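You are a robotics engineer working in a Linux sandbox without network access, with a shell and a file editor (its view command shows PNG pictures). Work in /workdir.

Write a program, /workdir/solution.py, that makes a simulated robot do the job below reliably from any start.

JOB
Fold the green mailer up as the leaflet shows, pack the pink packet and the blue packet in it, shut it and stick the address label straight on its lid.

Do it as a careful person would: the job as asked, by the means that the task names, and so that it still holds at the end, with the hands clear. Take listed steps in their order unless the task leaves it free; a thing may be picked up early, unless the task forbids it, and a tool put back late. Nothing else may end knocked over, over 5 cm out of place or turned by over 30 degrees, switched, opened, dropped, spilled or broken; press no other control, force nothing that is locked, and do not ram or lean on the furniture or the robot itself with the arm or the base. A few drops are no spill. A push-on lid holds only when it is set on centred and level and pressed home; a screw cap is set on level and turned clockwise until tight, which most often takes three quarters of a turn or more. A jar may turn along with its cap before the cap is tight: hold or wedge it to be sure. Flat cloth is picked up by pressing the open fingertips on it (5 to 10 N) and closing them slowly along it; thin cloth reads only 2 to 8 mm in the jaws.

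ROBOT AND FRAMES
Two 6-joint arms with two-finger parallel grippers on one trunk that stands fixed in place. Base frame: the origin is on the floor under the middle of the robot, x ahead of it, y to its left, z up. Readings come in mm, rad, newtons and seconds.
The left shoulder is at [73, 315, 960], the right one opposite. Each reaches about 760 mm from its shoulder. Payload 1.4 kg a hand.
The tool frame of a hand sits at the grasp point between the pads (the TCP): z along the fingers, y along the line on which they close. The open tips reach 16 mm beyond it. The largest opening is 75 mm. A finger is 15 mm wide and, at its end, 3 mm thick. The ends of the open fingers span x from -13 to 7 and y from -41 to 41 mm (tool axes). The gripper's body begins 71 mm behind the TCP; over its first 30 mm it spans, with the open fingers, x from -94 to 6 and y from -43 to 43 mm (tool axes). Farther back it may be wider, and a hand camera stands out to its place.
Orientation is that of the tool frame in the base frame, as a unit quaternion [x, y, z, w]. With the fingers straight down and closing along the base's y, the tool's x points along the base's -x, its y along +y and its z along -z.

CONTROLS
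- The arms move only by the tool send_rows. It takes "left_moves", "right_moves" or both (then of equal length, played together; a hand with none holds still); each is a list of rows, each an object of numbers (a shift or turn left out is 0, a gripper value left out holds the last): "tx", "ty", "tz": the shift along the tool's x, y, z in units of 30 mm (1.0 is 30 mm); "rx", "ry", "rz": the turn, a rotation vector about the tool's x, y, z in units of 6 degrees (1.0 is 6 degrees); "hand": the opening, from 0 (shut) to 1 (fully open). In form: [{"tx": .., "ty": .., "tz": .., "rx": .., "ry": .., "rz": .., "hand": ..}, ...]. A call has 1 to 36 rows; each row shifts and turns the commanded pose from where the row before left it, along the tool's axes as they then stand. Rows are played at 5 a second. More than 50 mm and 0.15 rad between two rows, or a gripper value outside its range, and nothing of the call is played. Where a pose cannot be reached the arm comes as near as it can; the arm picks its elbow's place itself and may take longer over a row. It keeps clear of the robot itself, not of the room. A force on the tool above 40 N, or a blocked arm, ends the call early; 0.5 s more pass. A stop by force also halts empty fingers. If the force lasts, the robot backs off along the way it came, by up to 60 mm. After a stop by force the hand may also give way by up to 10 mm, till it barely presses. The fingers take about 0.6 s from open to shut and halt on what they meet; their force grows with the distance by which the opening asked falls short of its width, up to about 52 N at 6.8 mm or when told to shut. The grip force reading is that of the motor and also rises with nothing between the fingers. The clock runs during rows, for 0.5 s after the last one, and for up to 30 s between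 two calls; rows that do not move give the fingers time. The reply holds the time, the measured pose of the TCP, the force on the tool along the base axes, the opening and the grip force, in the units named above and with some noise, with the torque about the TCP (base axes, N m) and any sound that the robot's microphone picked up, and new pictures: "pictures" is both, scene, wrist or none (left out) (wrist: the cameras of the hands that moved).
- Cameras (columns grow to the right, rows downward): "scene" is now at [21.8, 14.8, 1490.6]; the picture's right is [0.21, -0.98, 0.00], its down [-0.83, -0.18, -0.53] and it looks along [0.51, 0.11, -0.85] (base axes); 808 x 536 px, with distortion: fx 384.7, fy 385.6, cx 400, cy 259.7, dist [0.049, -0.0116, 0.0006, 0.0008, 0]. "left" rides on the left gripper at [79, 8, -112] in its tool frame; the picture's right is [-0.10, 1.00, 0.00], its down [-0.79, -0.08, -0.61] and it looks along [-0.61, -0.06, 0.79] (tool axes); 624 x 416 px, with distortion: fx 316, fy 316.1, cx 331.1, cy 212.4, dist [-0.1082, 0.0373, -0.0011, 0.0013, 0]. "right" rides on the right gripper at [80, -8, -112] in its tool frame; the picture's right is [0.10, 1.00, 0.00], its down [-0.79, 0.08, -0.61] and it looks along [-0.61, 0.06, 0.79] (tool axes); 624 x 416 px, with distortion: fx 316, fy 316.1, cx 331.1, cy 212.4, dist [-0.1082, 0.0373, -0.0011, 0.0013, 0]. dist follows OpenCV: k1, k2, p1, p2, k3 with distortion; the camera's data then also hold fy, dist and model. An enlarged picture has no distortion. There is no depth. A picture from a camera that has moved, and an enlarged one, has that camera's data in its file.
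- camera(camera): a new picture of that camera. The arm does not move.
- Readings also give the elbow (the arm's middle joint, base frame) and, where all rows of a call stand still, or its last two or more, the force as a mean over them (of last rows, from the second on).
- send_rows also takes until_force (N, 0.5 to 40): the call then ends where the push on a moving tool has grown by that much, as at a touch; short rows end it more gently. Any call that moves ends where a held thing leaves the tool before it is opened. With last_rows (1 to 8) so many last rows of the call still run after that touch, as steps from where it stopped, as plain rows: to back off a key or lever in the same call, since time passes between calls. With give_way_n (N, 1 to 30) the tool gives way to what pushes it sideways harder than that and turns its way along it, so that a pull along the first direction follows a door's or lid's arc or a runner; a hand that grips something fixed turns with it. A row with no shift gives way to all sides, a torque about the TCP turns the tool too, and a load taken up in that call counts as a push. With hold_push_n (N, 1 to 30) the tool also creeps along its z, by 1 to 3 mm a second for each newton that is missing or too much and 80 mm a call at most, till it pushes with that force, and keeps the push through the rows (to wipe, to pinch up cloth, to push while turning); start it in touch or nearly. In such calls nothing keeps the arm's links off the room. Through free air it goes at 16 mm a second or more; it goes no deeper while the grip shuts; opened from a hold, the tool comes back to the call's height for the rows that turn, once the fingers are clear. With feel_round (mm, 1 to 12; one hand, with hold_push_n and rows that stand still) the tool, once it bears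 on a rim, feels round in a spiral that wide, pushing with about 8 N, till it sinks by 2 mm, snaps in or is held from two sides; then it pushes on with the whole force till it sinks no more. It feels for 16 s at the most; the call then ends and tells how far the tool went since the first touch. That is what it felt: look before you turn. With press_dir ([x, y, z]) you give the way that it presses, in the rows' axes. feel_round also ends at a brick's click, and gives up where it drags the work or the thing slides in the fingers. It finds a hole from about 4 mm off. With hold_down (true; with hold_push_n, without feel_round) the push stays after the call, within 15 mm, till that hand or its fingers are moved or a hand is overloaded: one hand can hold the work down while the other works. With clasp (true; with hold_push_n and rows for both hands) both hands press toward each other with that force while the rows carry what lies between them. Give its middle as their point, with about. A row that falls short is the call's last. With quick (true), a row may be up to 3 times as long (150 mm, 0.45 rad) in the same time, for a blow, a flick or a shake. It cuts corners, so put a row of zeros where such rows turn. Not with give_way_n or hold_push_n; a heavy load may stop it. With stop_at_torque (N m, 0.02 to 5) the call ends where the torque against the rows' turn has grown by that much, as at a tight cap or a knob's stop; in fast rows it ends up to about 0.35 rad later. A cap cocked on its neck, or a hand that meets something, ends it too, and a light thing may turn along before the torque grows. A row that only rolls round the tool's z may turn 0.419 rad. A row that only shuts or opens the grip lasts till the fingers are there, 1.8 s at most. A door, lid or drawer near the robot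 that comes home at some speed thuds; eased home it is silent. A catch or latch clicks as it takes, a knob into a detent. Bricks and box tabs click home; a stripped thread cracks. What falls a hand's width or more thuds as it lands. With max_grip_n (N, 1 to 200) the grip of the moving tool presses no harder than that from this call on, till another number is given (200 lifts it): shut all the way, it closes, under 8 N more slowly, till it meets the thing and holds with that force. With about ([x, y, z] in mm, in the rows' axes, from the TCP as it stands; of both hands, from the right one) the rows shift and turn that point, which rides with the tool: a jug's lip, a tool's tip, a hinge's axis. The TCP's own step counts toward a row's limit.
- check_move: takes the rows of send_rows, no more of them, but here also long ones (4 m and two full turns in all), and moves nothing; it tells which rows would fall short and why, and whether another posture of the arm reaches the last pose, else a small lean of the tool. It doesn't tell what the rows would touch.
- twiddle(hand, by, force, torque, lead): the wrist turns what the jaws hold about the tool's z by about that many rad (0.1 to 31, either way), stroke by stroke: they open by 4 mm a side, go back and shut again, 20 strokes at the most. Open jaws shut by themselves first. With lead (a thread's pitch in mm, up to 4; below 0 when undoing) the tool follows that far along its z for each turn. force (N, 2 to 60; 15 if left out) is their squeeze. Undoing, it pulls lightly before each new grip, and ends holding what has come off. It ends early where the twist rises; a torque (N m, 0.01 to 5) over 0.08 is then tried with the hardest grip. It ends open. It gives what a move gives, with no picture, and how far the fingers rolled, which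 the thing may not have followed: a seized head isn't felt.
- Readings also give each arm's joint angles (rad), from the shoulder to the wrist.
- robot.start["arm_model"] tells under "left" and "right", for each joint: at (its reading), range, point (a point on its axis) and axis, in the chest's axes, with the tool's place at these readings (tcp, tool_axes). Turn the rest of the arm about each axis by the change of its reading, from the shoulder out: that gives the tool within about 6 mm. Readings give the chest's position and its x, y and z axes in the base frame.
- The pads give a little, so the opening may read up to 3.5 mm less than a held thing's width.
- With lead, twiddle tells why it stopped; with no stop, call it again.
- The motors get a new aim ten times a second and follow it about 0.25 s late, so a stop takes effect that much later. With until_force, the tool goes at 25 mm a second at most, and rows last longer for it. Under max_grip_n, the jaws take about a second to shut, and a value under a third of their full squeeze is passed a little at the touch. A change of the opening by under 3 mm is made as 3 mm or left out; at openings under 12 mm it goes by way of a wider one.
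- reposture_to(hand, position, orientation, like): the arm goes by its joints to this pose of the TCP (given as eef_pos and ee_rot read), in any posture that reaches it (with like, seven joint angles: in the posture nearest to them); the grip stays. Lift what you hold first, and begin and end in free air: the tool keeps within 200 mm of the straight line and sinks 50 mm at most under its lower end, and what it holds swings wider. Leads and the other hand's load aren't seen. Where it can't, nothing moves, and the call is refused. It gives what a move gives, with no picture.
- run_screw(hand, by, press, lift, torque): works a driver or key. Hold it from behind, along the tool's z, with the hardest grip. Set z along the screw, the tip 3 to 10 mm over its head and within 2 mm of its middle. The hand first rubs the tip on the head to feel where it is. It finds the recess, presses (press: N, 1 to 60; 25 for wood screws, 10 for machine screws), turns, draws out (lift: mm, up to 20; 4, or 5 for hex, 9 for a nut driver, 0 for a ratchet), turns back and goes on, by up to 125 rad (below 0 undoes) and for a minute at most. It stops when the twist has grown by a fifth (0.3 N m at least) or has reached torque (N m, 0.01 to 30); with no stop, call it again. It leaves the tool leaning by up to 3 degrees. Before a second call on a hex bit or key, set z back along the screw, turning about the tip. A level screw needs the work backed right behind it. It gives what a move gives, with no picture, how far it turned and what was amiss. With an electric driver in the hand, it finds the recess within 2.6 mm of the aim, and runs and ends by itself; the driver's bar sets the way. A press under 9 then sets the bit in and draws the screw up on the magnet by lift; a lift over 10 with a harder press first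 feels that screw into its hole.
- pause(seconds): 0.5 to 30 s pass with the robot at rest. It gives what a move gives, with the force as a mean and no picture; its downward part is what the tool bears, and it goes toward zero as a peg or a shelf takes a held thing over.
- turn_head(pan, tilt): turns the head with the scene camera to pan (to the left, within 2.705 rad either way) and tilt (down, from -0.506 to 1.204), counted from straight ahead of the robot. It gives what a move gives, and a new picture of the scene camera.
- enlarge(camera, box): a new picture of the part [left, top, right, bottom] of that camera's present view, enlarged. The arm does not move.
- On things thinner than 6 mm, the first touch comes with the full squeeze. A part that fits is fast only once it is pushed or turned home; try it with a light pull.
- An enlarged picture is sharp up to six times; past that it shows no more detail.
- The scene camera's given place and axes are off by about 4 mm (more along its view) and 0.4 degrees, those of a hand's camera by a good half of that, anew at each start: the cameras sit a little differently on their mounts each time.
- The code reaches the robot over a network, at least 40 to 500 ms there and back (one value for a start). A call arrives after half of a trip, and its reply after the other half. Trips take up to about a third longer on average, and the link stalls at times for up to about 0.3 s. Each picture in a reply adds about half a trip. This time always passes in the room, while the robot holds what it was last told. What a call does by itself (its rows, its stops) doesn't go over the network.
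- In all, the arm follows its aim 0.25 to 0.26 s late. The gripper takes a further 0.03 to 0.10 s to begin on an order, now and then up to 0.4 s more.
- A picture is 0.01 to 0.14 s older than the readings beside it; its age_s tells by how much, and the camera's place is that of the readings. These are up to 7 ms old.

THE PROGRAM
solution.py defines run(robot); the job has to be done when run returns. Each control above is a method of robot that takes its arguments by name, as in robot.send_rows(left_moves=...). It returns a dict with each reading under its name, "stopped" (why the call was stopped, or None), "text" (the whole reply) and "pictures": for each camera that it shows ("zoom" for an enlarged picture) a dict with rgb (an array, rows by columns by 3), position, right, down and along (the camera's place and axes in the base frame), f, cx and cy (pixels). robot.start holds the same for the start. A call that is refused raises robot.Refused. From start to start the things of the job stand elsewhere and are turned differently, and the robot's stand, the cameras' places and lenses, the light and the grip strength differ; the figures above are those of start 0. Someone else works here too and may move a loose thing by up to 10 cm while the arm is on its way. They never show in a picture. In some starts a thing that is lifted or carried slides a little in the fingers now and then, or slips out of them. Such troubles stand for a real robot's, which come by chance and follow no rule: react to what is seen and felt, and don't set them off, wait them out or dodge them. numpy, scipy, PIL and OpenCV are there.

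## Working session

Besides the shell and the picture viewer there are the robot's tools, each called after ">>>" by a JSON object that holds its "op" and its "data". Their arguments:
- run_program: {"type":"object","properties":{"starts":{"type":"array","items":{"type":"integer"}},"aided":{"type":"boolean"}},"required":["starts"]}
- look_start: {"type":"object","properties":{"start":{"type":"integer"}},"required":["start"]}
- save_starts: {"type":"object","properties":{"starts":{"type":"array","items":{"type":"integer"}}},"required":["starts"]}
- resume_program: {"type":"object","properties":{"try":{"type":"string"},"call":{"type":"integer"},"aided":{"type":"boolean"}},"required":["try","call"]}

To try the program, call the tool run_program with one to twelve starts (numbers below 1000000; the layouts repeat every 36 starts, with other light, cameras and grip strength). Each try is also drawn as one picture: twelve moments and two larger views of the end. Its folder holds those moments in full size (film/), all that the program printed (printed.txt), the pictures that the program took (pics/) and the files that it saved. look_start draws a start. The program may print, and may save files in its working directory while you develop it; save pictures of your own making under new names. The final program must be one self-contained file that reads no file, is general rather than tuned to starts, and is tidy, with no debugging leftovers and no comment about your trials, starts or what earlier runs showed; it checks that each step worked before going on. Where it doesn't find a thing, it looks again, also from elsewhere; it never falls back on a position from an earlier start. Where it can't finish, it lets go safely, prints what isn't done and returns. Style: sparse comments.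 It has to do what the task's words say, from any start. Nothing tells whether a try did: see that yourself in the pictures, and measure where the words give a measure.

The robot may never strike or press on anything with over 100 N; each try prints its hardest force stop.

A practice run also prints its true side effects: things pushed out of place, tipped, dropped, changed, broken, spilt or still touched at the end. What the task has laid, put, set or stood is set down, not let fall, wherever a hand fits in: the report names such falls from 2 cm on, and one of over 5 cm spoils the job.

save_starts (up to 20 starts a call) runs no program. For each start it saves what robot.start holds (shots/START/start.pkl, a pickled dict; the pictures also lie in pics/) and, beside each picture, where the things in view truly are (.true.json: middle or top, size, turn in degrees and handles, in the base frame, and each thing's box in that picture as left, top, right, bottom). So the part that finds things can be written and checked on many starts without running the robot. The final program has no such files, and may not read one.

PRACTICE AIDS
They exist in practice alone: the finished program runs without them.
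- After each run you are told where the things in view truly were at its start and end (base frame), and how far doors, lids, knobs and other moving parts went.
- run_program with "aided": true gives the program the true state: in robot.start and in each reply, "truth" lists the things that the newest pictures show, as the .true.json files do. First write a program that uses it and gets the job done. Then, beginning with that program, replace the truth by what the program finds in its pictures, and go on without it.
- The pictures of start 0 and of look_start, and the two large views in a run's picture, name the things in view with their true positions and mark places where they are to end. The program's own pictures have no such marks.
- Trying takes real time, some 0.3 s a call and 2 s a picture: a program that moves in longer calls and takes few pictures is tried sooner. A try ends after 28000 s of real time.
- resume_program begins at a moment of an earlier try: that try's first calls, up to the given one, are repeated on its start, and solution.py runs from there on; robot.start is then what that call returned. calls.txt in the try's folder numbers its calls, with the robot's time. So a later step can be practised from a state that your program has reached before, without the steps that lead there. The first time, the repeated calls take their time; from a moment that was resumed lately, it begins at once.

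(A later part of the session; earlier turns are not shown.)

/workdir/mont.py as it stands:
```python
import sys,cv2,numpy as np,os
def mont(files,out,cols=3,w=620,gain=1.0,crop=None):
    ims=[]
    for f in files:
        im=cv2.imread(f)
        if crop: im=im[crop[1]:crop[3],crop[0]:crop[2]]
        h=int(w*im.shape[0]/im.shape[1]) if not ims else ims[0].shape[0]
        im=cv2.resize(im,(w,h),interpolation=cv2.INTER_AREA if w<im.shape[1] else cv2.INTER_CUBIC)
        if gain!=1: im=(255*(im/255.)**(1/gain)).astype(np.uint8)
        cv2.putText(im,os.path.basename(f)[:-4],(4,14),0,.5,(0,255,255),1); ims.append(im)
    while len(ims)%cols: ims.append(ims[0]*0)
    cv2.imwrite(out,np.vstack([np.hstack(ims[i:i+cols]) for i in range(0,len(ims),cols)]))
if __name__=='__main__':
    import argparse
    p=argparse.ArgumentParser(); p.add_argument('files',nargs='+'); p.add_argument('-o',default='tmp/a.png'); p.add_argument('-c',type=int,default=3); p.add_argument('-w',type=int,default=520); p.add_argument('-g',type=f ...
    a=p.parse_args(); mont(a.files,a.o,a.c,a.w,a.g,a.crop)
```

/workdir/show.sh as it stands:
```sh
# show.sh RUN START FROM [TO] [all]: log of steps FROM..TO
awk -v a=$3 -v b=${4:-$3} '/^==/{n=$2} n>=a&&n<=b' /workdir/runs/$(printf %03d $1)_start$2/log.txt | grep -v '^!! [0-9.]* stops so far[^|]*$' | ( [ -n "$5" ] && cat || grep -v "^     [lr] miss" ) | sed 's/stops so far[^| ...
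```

```bash
cd /workdir && cat src/dev3.py; cat tmp/lockstat.py; grep -n "lock the left" runs/100_start115/printed.txt | head
```

```text
import os, pickle, sys, io, zlib, time, glob, traceback
np.set_printoptions(precision=1, suppress=True, linewidth=190)
QUIET=0; STEPSNAP=0; LOG=None; DRY=False; T0=time.time(); NSNAP=[0]; TRUTH={}
def log(*a):
    global LOG
    LOG = LOG or open('log.txt', 'w'); _print(*a, file=LOG, flush=True)
_print=print
NAMES={'front wall':'front','back wall':'back','lid':'lid','tuck flap':'tuck'}
for _w,_s in(('right',1),('left',-1)):
    for _a,_b in(('front ear',)*2,('back ear',)*2,('lid wing','wing'),('outer wall','outer'),('wall top','top'),('inner wall','inner')): NAMES[f'{_w} {_a}']=(_b,_s)
def short(k): return k if isinstance(k,str) else 'LR'[k[1]>0]+''.join(w[0] for w in k[0].split())
def true_angles(): return {v:TRUTH['green mailer '+k]['now'] for k,v in NAMES.items() if 'green mailer '+k in TRUTH}
def where(n):
    t=TRUTH.get(n); return f"{[round(c) for c in t['centre']]} {t['yaw']:.0f}"+(f" tilt {t['tilt']}" if t.get('tilt') else '') if t else '-'
def mine(T): return f"{[round(c) for c in T[:3,3]]} {heading(T):.0f}"
def told(est=None):
    o=[]
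    for k,v in sorted(true_angles().items(),key=lambda kv:short(kv[0])):
        off=est is not None and abs(est[k]-v)>3.5
        if off or abs(v)>1.5 and abs(v-90)>3: o.append(('%s=%.1f' if k[0]=='wing' else '%s=%.0f')%(short(k),v)+('(%.0f)'%est[k] if off else ''))
    return ' '.join(o)
def save(tag,rgb,pts=()):
    im=np.nan_to_num(rgb)[:,:,::-1].astype(np.uint8).copy()
    for p in pts: cv2.circle(im,tuple(int(round(k)) for k in p),1,(0,0,255))
    cv2.imwrite(f's{NSNAP[0]:03d}_{tag}.jpg',im); NSNAP[0]+=1; return 's%03d'%(NSNAP[0]-1)
def snap(b,tag,cam='scene'):
    if QUIET and tag not in('failed','done'): return
    if cam=='scene':
        x,y=b.wide.project(apply(b.place,[0,20,50])); r=b.robot.enlarge(camera=cam,box=[int(x-150),int(y-110),int(x+150),int(y+90)]); cam='zoom'
    else: r=b.robot.camera(camera=cam)
    log('*',save(tag,r['pictures'][cam]['rgb']),tag,where('green mailer'),told(),'open',[a.opening for a in b.arms]); return r
def trace(b,arm,t,miss,extra): log('    ',arm.name[0],'miss',miss,'F',t.axes@t.force,'extra',extra[:t.free],'read',-t.axes@arm.force); STEPSNAP and b.snap('g',arm.name)
def worst(make,settings,room):
    w={}
    for i,st in enumerate(make(*settings)):
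        for k,v in margins(st,room).items():
            if v<float(os.environ.get("SHOW",6)) and v<w.get(k,(99,))[0]: w[k]=(round(v),i)
    return w
def planned(b,what,make,s):
    if not len(s): return
    w=worst(make,s,b.room); log('  plan',what,np.array(s).round().astype(int).tolist(),w); b.drawn(what,make(*s))
    for a in b.arms:
        m,i=w.get(a.name+' joints',(9,0))
        if m<0: log('    joints',a.name,np.round(a.solve(make(*s)[i].hands[a].pose),2).tolist())
class Until(BaseException): pass
def noted(b,what,*a):
    if what=='route':
        if a[1]>12: log('  route',a[0].name,'%.0f'%a[1],[int(i) for i in a[2]])
    elif what=='rest':
        d=gap(a[0].read,a[0].links(a[0].aim)[0])
        if d[0]>8 or d[1]>0.03: log('  REST OFF',a[0].name,'%.0f %.1f'%(d[0],np.degrees(d[1])))
    elif what in('find','hover'):
        n,v,T,sc=a; k=n.split()[0]; log(' ',what,save(what,v.rgb,v.project(apply(T,Shape(SOLIDS[k],pitch=8).points))),n,mine(T),'%.2f'%sc,'true',where('address label' if k=='label' else k+' packet'))
    elif what in('look','glance'):
        v,F=a; log(' ',what,save(what,v.rgb,v.project(contour(v.eye,F.place,F.angles)[0])),F.agreed,F.missed,mine(F.place),'true',where('green mailer'),told(F.angles))
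    elif what=='sighting':
        v,F=a; d=gap(F.place,b.place); log('     sight',save(what,v.rgb,v.project(contour(v.eye,F.place,F.angles)[0])),F.agreed,F.missed,'%.1f %.1f'%(d[0],np.degrees(d[1])))
    elif what=='adjusted': r=a[0][len(b.errors):].reshape(-1,6); log('  adjusted max %.1f'%np.abs(b.errors).max(),'rms',np.sqrt((r**2).mean(1)))
    elif what=='course': log('  course',[(round(c),[bearings(p).round().astype(int).tolist() for p in ps]) for c,_,ps in sorted(a[0],key=lambda f:f[0])][:1])
    elif what=='failed': log('FAILED',a[0]); b.snap('failed')
    elif what=='step':
        b.nstep=getattr(b,'nstep',-1)+1; checkpoint(b,a[0])
        if UNTIL and UNTIL in a[0]: raise Until
    else: log(' ',what,*[np.round(x) if not isinstance(x,str) else x for x in a])
Mover.snap=snap; Mover.trace=trace; Mover.planned=planned; Mover.noted=noted; Mover.drawn=lambda *a:None
_take=Body.take
def take(self,reply):
    odd=[l for l in reply['text'].split('\n') if not l.startswith(('t:','left_','right_','chest','head pan','taken','stops so far')) and not('joints allow' in l and '[0.0, 0.0]' not in l and '[0.0, -0.0]' not in l) and 'times;' not in l]
    if odd and reply.get('t'): log('!!',reply.get('t'),' | '.join(odd)[:300])
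    return _take(self,reply)
Body.take=take
class Counted:
    def __init__(self,robot,n=0): self._r,self._n=robot,n; self.start,self.Refused=robot.start,robot.Refused
    def __getattr__(self,name):
        f=getattr(self._r,name)
        def call(**k):
            if os.path.exists('/workdir/tmp/STOP') or time.time()-T0>LIMIT: raise Until
            self._n+=1; r=f(**k)
            if r.get('pictures') and r.get('truth'): TRUTH.clear(); TRUTH.update({t['name']:t for t in r['truth']})
            return r
        return call
class _P(pickle.Pickler):
    def persistent_id(self,o):
        if isinstance(o,Counted): return 'robot'
        if isinstance(o,type) and globals().get(o.__name__) is o and o.__module__ in(Body.__module__,Touch.__module__): return o.__name__
def checkpoint(b,name):
    f=io.BytesIO(); keep=b.reply,b.wide.rgb; b.reply={k:v for k,v in b.reply.items() if k!='pictures'}; b.seen=None; b.wide.rgb=np.zeros(b.wide.rgb.shape,bool)
    _P(f).dump(b); b.reply,b.wide.rgb=keep
    pickle.dump((b.robot._n,zlib.compress(f.getvalue())),open(f'ck_{b.nstep}.pkl','wb'))
    log('==',b.nstep,name,'| call',b.robot._n,'t',b.reply.get('t'),'real %.0f cpu %.0f'%(time.time()-T0,time.process_time()))
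def restore(robot,path):
    n,blob=pickle.load(open(path,'rb')); robot=Counted(robot,n)
    class U(pickle.Unpickler):
        def persistent_load(self,k): return robot if k=='robot' else globals()[k]
    b=U(io.BytesIO(zlib.decompress(blob))).load(); b.nstep-=1; b.tries=Counter(); b.cramped=Counter(); b.furnish(); return b
def fix(b): pass
def run(robot):
    globals().update(print=lambda *a:None,T0=time.time())
    try:
        if RESUME:
            S=os.getcwd().split('start')[1]; r,k=RESUME.get(S) or RESUME['']; b=restore(robot,glob.glob(f'/workdir/runs/{r:03d}_start{S}/ck_{k}.pkl')[0]); fix(b)
        else: b=Worker(Counted(robot))
        b.work(); log('DONE t',b.reply.get('t'),'real %.0f cpu %.0f'%(time.time()-T0,time.process_time())); b.snap('done'); log(*[n+' '+where(n) for n in('address label','pink packet','blue packet')])
    except Until: log('UNTIL')
    except Failed as e: log('GAVE UP',e)
    except Exception: log('CRASH',traceback.format_exc()[-1500:])
    if not DRY: robot.turn_head(pan=2.5,tilt=0)
import glob,re
n=0
for f in sorted(glob.glob('runs/09[1-6]_start*/log.txt')+glob.glob('runs/100_start*/log.txt')):
    L=open(f).read().split('\n')
    for i,l in enumerate(L):
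        if l.startswith('==') and 'lock the' in l:
            seg=[]
            for m in L[i+1:]:
                if m.startswith('=='): break
                seg.append(m)
            n+=1
            seats=[m for m in seg if m.startswith('  seat')]
            ev=[m[:60] for m in seg if m.startswith(('FAILED','!!')) and 'click, click' not in m]
            k=[j for j,m in enumerate(seg) if 'click, click' in m]
            before=sum(m.startswith('  seat') for m in seg[:k[0]]) if k else -1
            if ev or len(seats)>3: print(f[5:-8],l[3:28],before,len(seats),seats[-1:] ,ev)
            else: print(before,len(seats),end=' | ')
print(n)
```

```bash
cd /workdir && awk '/^== 15 /,/^== 17 /' runs/100_start115/log.txt | cut -c1-260; sed -n 470,520p runs/101_start362/calls.txt
```

```text
== 15 lock the left side | call 483 t 993.7 real 1712 cpu 58
  plan roll a side wall [13, -41, 4, 42, 3, 90] {'left table': (6, 0), 'left room': (5, 0)}
  glance s075 324 5 [433, 14, 740] -119 true [429, 16, 741] -119 Lbe=81 Lfe=83(88) Lo=24 lid=-30
     l miss [ 2.3  0.8 -0.5] F [ 0.8 -0.   0. ] extra [0.4] read [ 3.4 -0.7  2. ]
     l miss [-1.1  4.  -1.8] F [ 1.3 -0.   0. ] extra [0.2] read [ 1.9 -0.2  1.1]
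     l miss [-1.5  6.2 -3.6] F [ 1.5 -0.   0. ] extra [-0.1] read [3.5 1.3 3.2]
     l miss [-3.5  6.4 -7.2] F [2.2 0.  0. ] extra [-0.7] read [2.6 0.9 2. ]
     l miss [-3.8  4.1 -5. ] F [2.3 0.  0. ] extra [-1.] read [ 0.1 -2.4 -1.8]
     l miss [-1.7  2.9 -3.9] F [2.3 0.  0. ] extra [-1.] read [0.5 0.  0.2]
     l miss [-5.3  8.5 -3.5] F [ 3.2 -0.   0. ] extra [-1.] read [ 1.4  1.6 -0.4]
     l miss [-6.1  8.3 -3.9] F [ 3.2 -0.   0. ] extra [-2.2] read [1.1 0.9 1.7]
     l miss [-4.5  7.9 -3.3] F [ 3.2 -0.   0. ] extra [-3.] read [1.9 0.7 1.4]
     l miss [ 5.9  9.4 -1.3] F [ 3.1 -0.4  0. ] extra [-1.8  0.8] read [ 1.7  1.  -0.1]
     l miss [ 3.7  8.1 -0.9] F [ 3.1 -0.4  0. ] extra [-1.1  1.4] read [ 1.6 -0.1 -2.8]
     l miss [ 2.4  7.  -0.5] F [ 3.1 -0.4  0. ] extra [-0.6  1.7] read [ 1.6  1.2 -2.7]
     l miss [-1.7  1.7 -0.5] F [ 3.5 -0.3  0. ] extra [-1.   1.1] read [1.9 1.4 3. ]
     l miss [-3.8  1.6 -3.5] F [ 3.8  0.  -0. ] extra [-1.7  0.5] read [ 1.8  1.1 -0.1]
     l miss [-1.   2.2 -3. ] F [ 3.8  0.  -0. ] extra [-1.9 -0. ] read [0.4 0.4 1.1]
     l miss [-1.4  2.5 -3.1] F [ 3.8  0.  -0. ] extra [-2.1 -0.5] read [0.3 1.2 1.7]
     l miss [-1.3  4.3 -3. ] F [ 3.8  0.  -0. ] extra [-2.4 -0.6] read [1.1 0.3 0.1]
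     l miss [-4.8  1.6 -0.9] F [ 3.6  0.9 -0. ] extra [-0.8  0.2] read [2.1 2.7 2.1]
     l miss [-2.7  1.4 -0.5] F [ 3.6  0.9 -0. ] extra [-1.2  0.4] read [1.4 2.3 1.6]
     l miss [ 7.5 -2.4  0.3] F [2.4 1.9 0. ] extra [-0.   0.1] read [0.9 1.8 2.7]
     l miss [ 5.9 -1.2  0.6] F [2.4 1.9 0. ] extra [ 0.9 -0.1] read [1.9 0.8 1. ]
     l miss [ 3.5 -1.   0.6] F [2.4 1.9 0. ] extra [ 1.4 -0.2] read [2.9 1.  0.3]
     l miss [-1.7 -3.1 -0.3] F [1.2 2.1 0. ] extra [ 1.1 -0.8] read [1.5 1.6 1.2]
     l miss [-2.3 -3.1 -0.7] F [1.2 2.1 0. ] extra [ 0.8 -1.3] read [1.6 0.2 1. ]
     l miss [-1.4 -2.9 -0.7] F [1.2 2.1 0. ] extra [ 0.5 -1.8] read [ 1.5 -0.2  2. ]
     l miss [-1.5 -3.1 -0.9] F [1.2 2.1 0. ] extra [ 0.3 -2.4] read [ 0.2 -0.4 -0.6]
     l miss [-1.3 -3.6 -1.4] F [1.2 2.1 0. ] extra [ 0. -3.] read [ 0.1 -1.1  2.7]
     l miss [-0.4 -2.2 -0.8] F [1.2 2.1 0. ] extra [-0. -3.] read [ 0.1 -1.   0.6]
!! 1057.1 stopped in row 8 (right hand): the force on the tool passed its limit at 40 N (the readings are from after the stop); the commanded pose is now the measured one
FAILED a hand was stopped
* s076 failed [428, 21, 757] -121 tilt 10 Li=107 Lt=73 open [8.7, 0.0]
  look s077 389 4 [434, 20, 740] -120 true [430, 22, 741] -120 Lfe=90(76) Lt=77(114)
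== 16 lock the left side | call 531 t 1074.0 real 1838 cpu 62
  plan roll a side wall [19, -21, 2, 19, -20, 2] {}
  glance s078 276 7 [434, 20, 740] -120 true [430, 22, 741] -120 Lbe=90(77) Lfe=90(77) Li=101(0)
     l miss [5.8 1.3 0.7] F [-0.7 -0.1 -0. ] extra [0.9] read [2.8 0.3 2.5]
     l miss [1.3 1.7 0.4] F [-0.7 -0.1 -0. ] extra [1.] read [ 2.  -0.   1.3]
     l miss [-0.6  4.6 -2.5] F [-0.5 -0.  -0. ] extra [0.9] read [2.2 0.4 2.3]
     l miss [-1.7  6.7 -4.7] F [-0.3 -0.  -0. ] extra [0.6] read [1.2 0.1 2.7]
     l miss [-0.2  8.4 -7.4] F [-0. -0. -0.] extra [0.6] read [1.1 1.2 3. ]
     l miss [-23.    7.3  -7.8] F [ 3.8  0.  -0. ] extra [-3.   0.6] read [-1.7  1.7  4.4]
     l miss [-7.4  1.9 -7.5] F [ 3.8  0.  -0. ] extra [-3.   0.7] read [-1.1  1.4  5. ]
     l miss [-8.3  0.6 -8.3] F [ 3.8  0.  -0. ] extra [-3.   0.5] read [-0.2  1.   2.5]
     l miss [-9.   1.8 -8.5] F [ 3.8  0.  -0. ] extra [-3.   0.5] read [-1.1  0.5  1.4]
     l miss [-8.6  1.9 -8.4] F [ 3.8  0.  -0. ] extra [-3.   0.6] read [-0.   0.5  2. ]
     l miss [-8.6  1.9 -8.4] F [ 3.8  0.  -0. ] extra [-3.   0.6] read [-1.3  0.9  1.8]
     l miss [-22.5   2.4  -8.7] F [ 3.6  0.9 -0. ] extra [-3.  -0.3] read [-1.2  0.9  2.8]
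     l miss [-9.3 -0.7 -9.2] F [ 3.6  0.9 -0. ] extra [-3.  -0.7] read [-2.2  0.4  1.9]
     l miss [-9.6  0.1 -9.2] F [ 3.6  0.9 -0. ] extra [-3. -1.] read [-0.7 -0.2  1.1]
     l miss [-0.2 -5.9 -8. ] F [ 2.4  1.9 -0. ] extra [-3.  -2.2] read [-1.1 -0.2  3.5]
     l miss [ 0.4 -2.2 -5.1] F [ 2.4  1.9 -0. ] extra [-3.  -2.6] read [-0.6 -0.5  2.6]
     l miss [ 7.7 -0.2 -2.4] F [1.2 2.1 0. ] extra [-1.8 -2.5] read [-0.5  0.   3. ]
     l miss [ 3.6  2.4 -2.5] F [1.2 2.1 0. ] extra [-1.2 -2. ] read [ 2.   0.3 -3.7]
     l miss [ 1.1  0.8 -2.4] F [1.2 2.1 0. ] extra [-1.  -1.8] read [-0.2  0.1 -2.1]
!! 1118.1 heard: click, click
  seat 18 [-2.  1. -4.] [-3.  1. 19.]
  look s079 371 13 [436, 23, 740] -120 true [432, 25, 741] -120 
== 17 pack the pink packet | call 572 t 1145.6 real 1967 cpu 65
470 986.1 s send_rows
471 987.3 s send_rows
472 988.3 s send_rows
473 989.9 s send_rows
474 990.9 s send_rows
475 991.9 s send_rows
476 993.0 s send_rows
477 993.9 s send_rows
478 994.9 s send_rows
479 996.5 s send_rows
480 997.6 s send_rows
481 998.8 s send_rows
482 999.8 s send_rows
483 1000.7 s send_rows
484 1001.8 s send_rows
485 1002.7 s send_rows
486 1004.9 s send_rows
487 1007.6 s send_rows
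488 1008.7 s send_rows
489 1009.7 s reposture_to
490 1012.0 s send_rows
491 1013.0 s reposture_to
492 1015.3 s send_rows
493 1019.3 s send_rows
494 1023.7 s send_rows
495 1024.0 s enlarge
496 1031.5 s send_rows
497 1033.2 s send_rows
498 1034.2 s send_rows
499 1035.2 s send_rows
500 1036.8 s send_rows
501 1037.0 s enlarge
502 1042.6 s send_rows
503 1044.1 s send_rows
504 1045.2 s send_rows
505 1046.1 s send_rows
506 1047.2 s send_rows
507 1048.2 s send_rows
508 1049.2 s send_rows
509 1052.4 s send_rows
510 1053.4 s send_rows
511 1054.4 s send_rows
512 1055.3 s send_rows
513 1056.3 s send_rows
514 1057.2 s send_rows
515 1058.3 s reposture_to
516 1060.6 s send_rows
517 1061.7 s reposture_to
518 1064.0 s send_rows
519 1069.4 s send_rows
520 1074.2 s send_rows
```

```bash
cd /workdir && grep -h "!!" runs/09[1-6]_start*/log.txt runs/100_start*/log.txt | grep -i "stop" | cut -c1-220 | head -60; sed -n 1,150p src/core.py | grep -n "PALM\|TIP\|STIFF\|FLEX"
```

```text
!! 1170.3 stopped in row 2 (right hand): the force on the tool passed its limit at 41 N (the readings are from after the stop); the commanded pose is now the measured one
!! 1217.8 stopped in row 1 (right hand): the force on the tool passed its limit at 41 N (the readings are from after the stop); the commanded pose is now the measured one
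!! 281.9 stopped in row 8 (right hand): the force on the tool passed its limit at 40 N (the readings are from after the stop); the commanded pose is now the measured one
!! 1534.5 stopped in row 4 (right hand): the held thing left the tool; the commanded pose is now the measured one
!! 1548.0 stopped in row 4 (right hand): the held thing left the tool; the commanded pose is now the measured one
!! 441.0 stopped in row 10 (left hand): the force on the tool passed its limit at 47 N (the readings are from after the stop); the commanded pose is now the measured one
!! 643.3 the left forearm leant on something, up to 16 N | stopped in row 6 (left hand): the arm was blocked (forearm on something outside); the commanded pose is now the measured one
!! 707.6 stopped in row 9 (left hand): the force on the tool passed its limit at 40 N (the readings are from after the stop); the commanded pose is now the measured one
!! 1116.0 stopped in row 7 (left hand): the held thing left the tool; the commanded pose is now the measured one
!! 1622.0 stopped in row 1 (right hand): the held thing left the tool; the commanded pose is now the measured one
!! 1625.0 stopped in row 5 (right hand): the held thing left the tool; the commanded pose is now the measured one
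!! 1231.5 stopped in row 11 (left hand): the held thing left the tool; the commanded pose is now the measured one
!! 306.4 stopped in row 5 (right hand): the force on the tool passed its limit at 41 N (the readings are from after the stop); the commanded pose is now the measured one
!! 365.6 stopped in row 4 (right hand): the force on the tool passed its limit at 43 N (the readings are from after the stop); the commanded pose is now the measured one
!! 598.9 stopped in row 1 (left hand): the arm was blocked; the commanded pose is now the measured one
!! 601.9 stopped in row 9 (left hand): the arm was blocked; the commanded pose is now the measured one
!! 298.8 stopped in row 10 (right hand): the force on the tool passed its limit at 40 N (the readings are from after the stop); the commanded pose is now the measured one
!! 130.2 stopped in row 1 (left hand): the held thing left the tool; the commanded pose is now the measured one
!! 238.3 stopped in row 10 (right hand): the force on the tool passed its limit at 40 N (the readings are from after the stop); the commanded pose is now the measured one
!! 664.3 stopped in row 1 (left hand): the arm was blocked; the commanded pose is now the measured one
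!! 1756.9 stopped in row 3 (right hand): the held thing left the tool; the commanded pose is now the measured one
!! 1057.1 stopped in row 8 (right hand): the force on the tool passed its limit at 40 N (the readings are from after the stop); the commanded pose is now the measured one
!! 1660.2 stopped in row 1 (right hand): the held thing left the tool; the commanded pose is now the measured one
!! 459.7 stopped in row 10 (right hand): the force on the tool passed its limit at 40 N (the readings are from after the stop); the commanded pose is now the measured one
19:STIFFNESS = np.array([80.0, 80.0, 80.0, 10.0, 10.0, 10.0])
20:FLEX = np.radians([0.04, 0.04, 0.04, 0.33, 0.35, 0.1])
21:TIP = np.array([1.0, 0.0, 14.5])
22:PALM = np.array([6.0, 0.0, -71.0])
```

```bash
cd /workdir && for s in 360 361 365 366 369 370 372 374 376 377 379; do ls runs/101_start$s/pics/*zoom.png | sort -t/ -k4 -n | tail -1; done > tmp/l.txt; cat tmp/l.txt; python3 mont.py $(cat tmp/l.txt) -c 4 -w 480
```

```text
runs/101_start360/pics/801_zoom.png
runs/101_start361/pics/835_zoom.png
runs/101_start365/pics/868_zoom.png
runs/101_start366/pics/833_zoom.png
runs/101_start369/pics/877_zoom.png
runs/101_start370/pics/865_zoom.png
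runs/101_start372/pics/767_zoom.png
runs/101_start374/pics/898_zoom.png
runs/101_start376/pics/779_zoom.png
runs/101_start377/pics/849_zoom.png
runs/101_start379/pics/836_zoom.png
```

View /workdir/tmp/a.png

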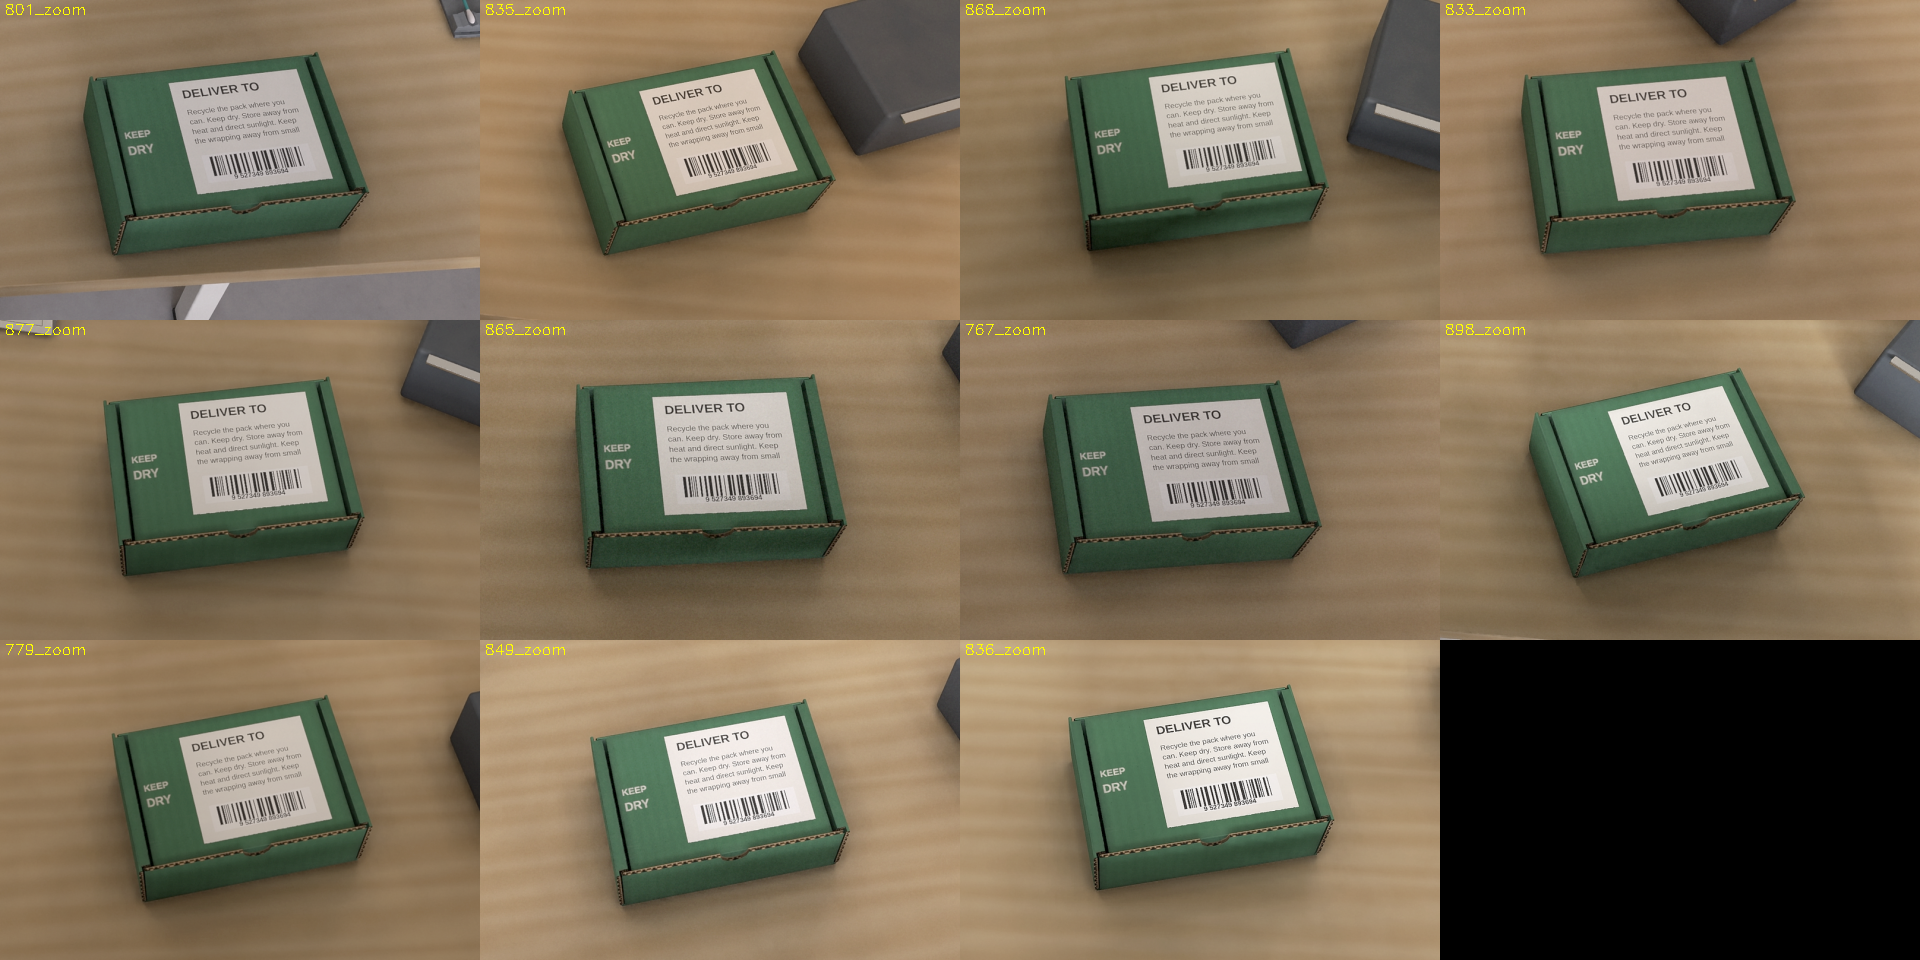

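```bash
cd /workdir && grep -H " done " runs/09[1-6]_start*/log.txt runs/100_start*/log.txt | sed 's/runs.//; s/.log.txt//' | cut -c1-150 | head -90; grep -h "heard" runs/09[1-6]_start*/log.txt runs/100_start*/log.txt | sed 's/^!! [0-9.]* //' | cut -c1-60 | sort | uniq -c
```

```text
091_start37:* s151 done [369, -194, 741] -79 Rw=94 open [0.0, 0.0]
091_start38:* s159 done [435, -5, 741] -74 Lw=103 open [0.0, 0.0]
091_start41:* s202 done [388, -29, 741] -77 Rt=87 open [0.0, 0.0]
091_start42:* s165 done [375, -187, 741] -78 Rw=94 open [0.0, 0.0]
091_start45:* s171 done [393, -114, 741] -82 Ri=93 Rt=86 open [0.0, 0.0]
091_start46:* s168 done [370, -186, 741] -80 Rw=94 open [0.0, 0.0]
091_start62:* s156 done [397, -196, 741] -73 Rw=94 open [0.0, 0.0]
091_start65:* s161 done [405, -191, 741] -79 Rw=94 open [0.0, 0.0]
092_start119:* s157 done [379, -63, 741] -77 Rw=94 open [0.0, 0.0]
092_start40:* s166 done [372, -192, 741] -84 Rw=94 open [0.0, 0.0]
092_start43:* s152 done [395, -195, 741] -76 Rw=94 open [0.0, 0.0]
092_start44:* s155 done [371, -191, 741] -84 Rw=94 open [0.0, 0.0]
092_start48:* s163 done [369, -201, 741] -80 Rw=93 open [0.0, 0.0]
092_start49:* s159 done [373, -191, 741] -81 Rw=94 open [0.0, 0.0]
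092_start50:* s173 done [372, -190, 741] -76 Rw=95 open [0.0, 0.0]
092_start54:* s221 done [381, -23, 741] -76  open [0.0, 0.0]
092_start67:* s164 done [422, -16, 741] -77  open [0.0, 0.0]
092_start69:* s167 done [376, 2, 741] -75  open [0.0, 0.0]
092_start75:* s156 done [366, -129, 741] -82 Rw=94 open [0.0, 0.0]
095_start36:* s144 done [404, -195, 741] -83 Rw=93 open [0.0, 0.0]
095_start52:* s146 done [388, -147, 741] -81 Rw=95 open [0.0, 0.0]
095_start53:* s160 done [366, -180, 741] -75 Rw=94 open [0.0, 0.0]
095_start55:* s154 done [372, -172, 741] -79 Rw=94 open [0.0, 0.0]
095_start58:* s160 done [373, -190, 741] -80 Rw=94 open [0.0, 0.0]
095_start59:* s163 done [374, -192, 741] -81 Rw=93 open [0.0, 0.0]
095_start60:* s148 done [446, -6, 741] -76 Lw=103 open [0.0, 0.0]
095_start64:* s159 done [375, -197, 741] -80 Rw=95 open [0.0, 0.0]
095_start70:* s151 done [370, -173, 741] -81 Rw=93 open [0.0, 0.0]
095_start71:* s150 done [448, 26, 741] -66  open [0.0, 0.0]
096_start101:* s111 done [404, -191, 741] -78 Rw=93 open [0.0, 0.0]
096_start104:* s123 done [372, -181, 741] -83 Rw=93 open [0.0, 0.0]
096_start241:* s104 done [394, -200, 741] -78  open [0.0, 0.0]
096_start73:* s099 done [377, -194, 741] -82 Rw=95 open [0.0, 0.0]
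096_start74:* s118 done [437, -9, 741] -77 Lw=103 open [0.0, 0.0]
096_start77:* s120 done [394, -19, 741] -73  open [0.0, 0.0]
096_start78:* s110 done [381, -179, 741] -78 Rw=93 open [0.0, 0.0]
096_start81:* s111 done [381, -30, 741] -79 Rw=94 open [0.0, 0.0]
096_start82:* s120 done [367, -192, 741] -82 Rw=95 open [0.0, 0.0]
096_start98:* s104 done [402, -194, 741] -77  open [0.0, 0.0]
096_start99:* s120 done [380, -187, 741] -81 Rw=95 open [0.0, 0.0]
100_start111:* s107 done [383, -83, 741] -84 Rw=93.9 open [0.0, 0.0]
100_start112:* s123 done [384, -192, 741] -80 Rw=95.8 open [0.0, 0.0]
100_start115:* s118 done [379, -196, 741] -79 Rw=94.4 open [0.0, 0.0]
100_start116:* s116 done [381, -113, 741] -87 Rw=95.0 open [0.0, 0.0]
100_start121:* s112 done [373, -171, 741] -82 Rw=95.8 open [0.0, 0.0]
100_start123:* s121 done [367, -197, 741] -78 Rw=95.5 open [0.0, 0.0]
100_start126:* s146 done [388, -3, 741] -75  open [0.0, 0.0]
100_start128:* s119 done [387, -57, 741] -78 Rw=95.1 open [0.0, 0.0]
100_start129:* s129 done [369, -158, 741] -85 Rw=93.9 open [0.0, 0.0]
100_start138:* s122 done [369, -151, 741] -85 Ri=94 Rt=85 Rw=93.8 open [0.0, 0.0]
100_start141:* s118 done [389, 13, 741] -72 Lt=86 Lw=98.3 open [0.0, 0.0]
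100_start155:* s116 done [377, -100, 741] -79 Rw=93.8 open [0.0, 0.0]
    114 heard: click, click
```

```bash
cd /workdir && cat src/survey.py | sed -n 1,234p
```

```text
AREA = (140, -720), (860, 720)
PACKETS = ("pink", "blue")
# How far off an arm's joints, its base and its camera may be, then the head camera (mm and rad).
ARM_ERRORS = np.repeat([0.02, 0.07, 8, 0.02, 2, 0.005], 3)
HEAD_ERRORS = np.repeat([5, 0.007], 3)
Sighting = namedtuple("Sighting", "arm q way assumed place pivot weight")


def merit(fit):
    return fit.agreed - 2 * fit.missed - 3 * fit.stray - 5 * max(0, fit.angles["front"] - 102)


def sound(fit):
    return fit.agreed - 2 * fit.missed > 40


def doubts(crease, angle):
    """The other ways in which a crease that was worked on may stand."""
    if crease == "base":
        return [{"base": base, "back": back} for base, back in ((15, 15), (35, 35), (0, 80))]
    if angle == 90:
        return [{"lid": 55, "tuck": 55}] if crease == "lid" else []
    return [{crease: other} for other in (1, 12, 30, 55, 80, 105)]


class Surveyor(Mover):
    """Finds the things on the table, and the errors of the arms and cameras."""

    def __init__(self, robot):
        super().__init__(robot)
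        self.sight, self.sightings, self.contacts, self.errors = np.eye(4), [], [], np.zeros(45)
        self.wide = View(robot.turn_head(pan=0, tilt=1.0)["pictures"]["scene"], self.sight)
        self.wood = wood_colour(self.wide)
        self.table = find_table(self.wide, self.wood)
        self.furnish()

    def view(self, low, high, top=80):
        """An enlarged picture of that part of the table, without the robot."""
        corners = self.wide.project(block(*zip(low[:2], high[:2]), (TABLE, TABLE + top)))
        size = np.array(self.wide.rgb.shape[1::-1])
        box = np.r_[np.clip(corners.min(0), 0, size - 60), np.clip(corners.max(0), 60, size)]
        view = View(self.robot.enlarge(camera="scene", box=box.astype(int).tolist())["pictures"]["zoom"], self.sight)
        view.hide(self.robot_solids())
        return view

    def view_round(self, points, margin=50):
        return self.view(points.min(0) - margin, points.max(0) + margin, points[:, 2].max() - TABLE)

    def hand_view(self, arm):
        self.hold(arm, pictures="wrist")
        view = View(self.reply["pictures"][arm.name], arm.pose @ arm.mount @ inverse(arm.read))
        view.hide(self.robot_solids())
        return view

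    def robot_solids(self):
        solids, cube = [block((-100, 153), (-450, 450), (855, 890))], block(*[(-34, 34)] * 3)
        for arm in self.arms:
            joints = limbs(arm, arm.q)[1]
            solids += [apply(arm.pose, solid) for solid in hand_shape(4 * round(arm.opening / 4)).solids]
            solids += [np.r_[cube + p, cube + q] for p, q in zip(joints, joints[1:])]
        return solids

    def search(self, guess, seek):
        """Where a thing may be, with the picture that shows it: as guessed, then as seen from the head and from the hands."""
        if guess is not None:
            yield guess, []
        self.rest()
        view = self.view(*AREA)
        yield seek(view), []
        for arm in self.arms:
            for y in (250, 90):
                self.travel(arm, Touch(posed(attitude(-25 * arm.side, 4), [290, y * arm.side, 945]), WIDEST))
                view = self.hand_view(arm)
                self.rest(arm)
                yield seek(view), [view]

    def find(self, name):
        """The pose of a packet, or of the label on its feeder."""
        clues, height = (packet_clues(name), 9) if name in PACKETS else (label_clues(self.wood), 75)
        halves = [self.table @ frame(None, [-350, y, height]) for y in (-300, -880)]

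        def seek(view):
            return max((match(view, clues, half, range(0, 360, 12), 292, 4) for half in halves), key=lambda found: found[1])[0]

        for guess, views in self.search(self.loose.get(name), seek):
            for view in [self.view_round(guess[None, :3, 3], 100), *views]:
                pose, score = match(view, clues, guess, range(0, 360, 6), 60, 2)
                self.noted("find", name, view, pose, score)
                if score > 0.65 and gap(pose, guess)[0] < 45:
                    self.loose[name] = match(view, clues[:1], pose, np.arange(-8, 8, 0.5), 6, 0.75)[0]
                    if name == "label":
                        self.loose["feeder"] = self.loose[name]
                    self.furnish()
                    return self.loose[name]
        raise Failed(f"the {name}{' packet' * (name in PACKETS)} is not to be seen")

    def card(self, place=None):
        return apply(self.place if place is None else place, card_points(tuple(self.angles.items())))

    def card_view(self, place):
        view = self.view_round(self.card(place))
        view.hide([apply(T, SOLIDS[name]) for name, T in self.loose.items()])
        self.seen = view
        return view

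    def look(self, *creases):
        """Find the mailer's place and angles; the named creases may stand anyhow."""
        middle = frame(None, [430, -40, TABLE])
        known = self.place if self.place[2, 3] else None
        for guess, _ in self.search(known, lambda view: locate(view, middle, self.angles, self.headings(), 320)):
            view = self.card_view(guess)
            starts = guess, locate(view, guess, self.angles, range(-24, 25, 4), 60)
            fit = max((fit_card(view, place, self.angles) for place in starts), key=merit)
            for crease in creases:
                guesses = [{**fit.angles, **doubt} for doubt in doubts(crease, fit.angles[crease])]
                other = max([fit, *(fit_card(view, fit.place, angles) for angles in guesses)], key=merit)
                # From above, a lid that has sprung up differs from a shut one only by the green outside the box.
                if merit(other) > merit(fit) + 15 and (fit.angles["lid"] != 90 or other.stray < fit.stray - 1):
                    fit = other
            self.noted("look", view, fit)
            if sound(fit):
                self.place, self.angles = fit.place, fit.angles
                if self.angles["lid"] > 90:
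                    self.angles["lid"] = 89
                if self.angles["base"] < 5:
                    self.angles["base"] = 0
                return
        raise Failed("the mailer is not to be seen")

    def glance(self):
        """Check the mailer's place while the hands are at it."""
        fit = fit_card(self.card_view(self.place), self.place, self.angles)
        self.noted("glance", self.seen, fit)
        if fit.missed > fit.agreed or gap(fit.place, self.place)[0] > 25:
            raise Failed("the mailer was moved")
        if sound(fit):
            self.place = fit.place

    def headings(self):
        """A shut box looks the same from both ends."""
        return heading(self.place) + np.arange(-60, 61, 6) if self.angles["lid"] > 45 else range(0, 360, 6)

    def take_stock(self):
        self.rest()
        view = self.view(*AREA)
        self.table = find_table(view, self.wood)
        self.furnish()
        self.rest()
        self.look()
        for name in (*PACKETS, "label"):
            self.find(name)
        known = card_solids(self.place, self.angles) + [apply(T, SOLIDS[name]) for name, T in self.loose.items()]
        self.others = list(find_others(view, self.wood, self.table, known))
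        self.furnish()

    def viewpoints(self, arm, count):
        """Widely differing poses from which the hand's camera sees much of the blank."""
        found = []
        eye, along = np.array([79, 8 * arm.side, -112]), unit([-0.5, -0.06 * arm.side, 0.87])
        for _ in range(4000):
            R = attitude(*RANDOM.uniform([-150, -35, -75], [150, 60, 75]))
            ray = R @ along
            target = apply(self.place, [0, 55, 0]) + [*RANDOM.uniform(-60, 60, 2), 0]
            touch = Touch(posed(R, target - ray * RANDOM.uniform(230, 330), eye))
            if ray[2] < -0.5 and touch.pose[2, 3] > TABLE + 85 and arm.at_ease(arm.solve(touch.pose), 0.15):
                spare = margins(self.stage({arm: touch, self.hand(arm.side): self.resting(self.hand(arm.side))}), self.room)
                if all(m > (15 if "joints" in name else 35) for name, m in spare.items() if name.startswith((arm.name, "hands"))):
                    found.append((arm.solve(touch.pose), touch))
            if len(found) > 12 * count:
                break
        chosen = found[:1]
        while len(chosen) < min(count, len(found)):
            chosen.append(max(found, key=lambda f: min(np.linalg.norm(f[0] - q) for q, _ in chosen)))
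        while chosen:
            yield chosen.pop(np.argmin([np.abs(q - arm.aim).max() for q, _ in chosen]))[1]

    def sighting(self, view, arm=None):
        pivot = (arm.pose if arm else self.place)[:3, 3]
        view.hide([apply(T, SOLIDS[name]) for name, T in self.loose.items()])
        fit = fit_card(view, locate(view, self.place, self.angles, (-8, -4, 0, 4, 8), 80), self.angles, pivot)
        self.noted("sighting", view, fit)
        if fit.agreed < 70 + 3 * fit.missed:
            return []
        spread = np.linalg.inv(fit.information) + np.diag(np.repeat([0.6, 0.002] if arm else [0.3, 0.0005], 3) ** 2)
        return [Sighting(arm, arm and arm.q, arm and arm.way[0], arm.pose @ arm.mount if arm else self.sight,
                         fit.place, pivot, np.linalg.inv(np.linalg.cholesky(spread)))]

    def calibrate(self):
        """Look at the flat blank with every camera, and find the errors that make all the sightings agree."""
        self.take_stock()
        sightings, before = self.sighting(self.view_round(self.card())), self.place
        for arm in self.arms:
            seen = []
            for count in (9, 4, 4):
                for touch in self.viewpoints(arm, count) if len(seen) < 8 else ():
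                    self.travel(arm, touch, 35)
                    seen += self.sighting(self.hand_view(arm), arm)
            self.rest(arm)
            if len(seen) < 6 or not sightings:
                raise Failed("the cameras do not see enough of the blank")
            sightings += seen
        self.look()
        if gap(before, self.place)[0] > 4:
            raise Failed("the blank was moved")
        self.sightings = sightings
        self.adjust()
        self.take_stock()

    def adjust(self):
        def misfit(x):
            errors, (dx, dy, yaw) = x[:42] * np.r_[ARM_ERRORS, ARM_ERRORS, HEAD_ERRORS], x[42:]
            for arm, e in zip(self.arms, (errors[:18], errors[18:36])):
                arm.offset, arm.base, arm.mount = e[:6], nudge(e[6:12], arm.shoulder), nudge(e[12:], [79, 0, -112])
            self.sight, out = nudge(errors[36:], self.wide.eye), [x]
            first = self.sightings[0].place
            place = frame(turn(UP, heading(first) + 5 * yaw), [*first[:2, 3] + [50 * dx, 50 * dy], TABLE])
            for s in self.sightings:
                camera = s.arm.true_pose(s.q, s.way) @ s.arm.mount if s.arm else self.sight
                off = s.assumed @ inverse(camera) @ place @ inverse(s.place)
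                out.append(s.weight @ np.r_[apply(off, s.pivot) - s.pivot, rot_log(off[:3, :3])])
            out += [np.full(6, 0.6 * (apply(arm.true_pose(q), TIP)[2] - TABLE - CARD)) for arm, q in self.contacts]
            return np.concatenate(out)

        for _ in range(3):
            start, slopes, weights = misfit(self.errors), approx_fprime(self.errors, misfit, 1e-4), 1
            for _ in range(10):
                step = np.linalg.solve(slopes.T * weights @ slopes, -slopes.T * weights @ start)
                left = ((start + slopes @ step)[len(step):].reshape(-1, 6) ** 2).mean(1)
                weights = np.r_[np.ones(len(step)), np.repeat(1 / (1 + left / 6), 6)]
            self.errors = self.errors + step
        self.noted("adjusted", misfit(self.errors))
        if np.median(np.abs(misfit(self.errors))) > 2:
            self.sightings = []
            raise Failed("the cameras do not agree")
```

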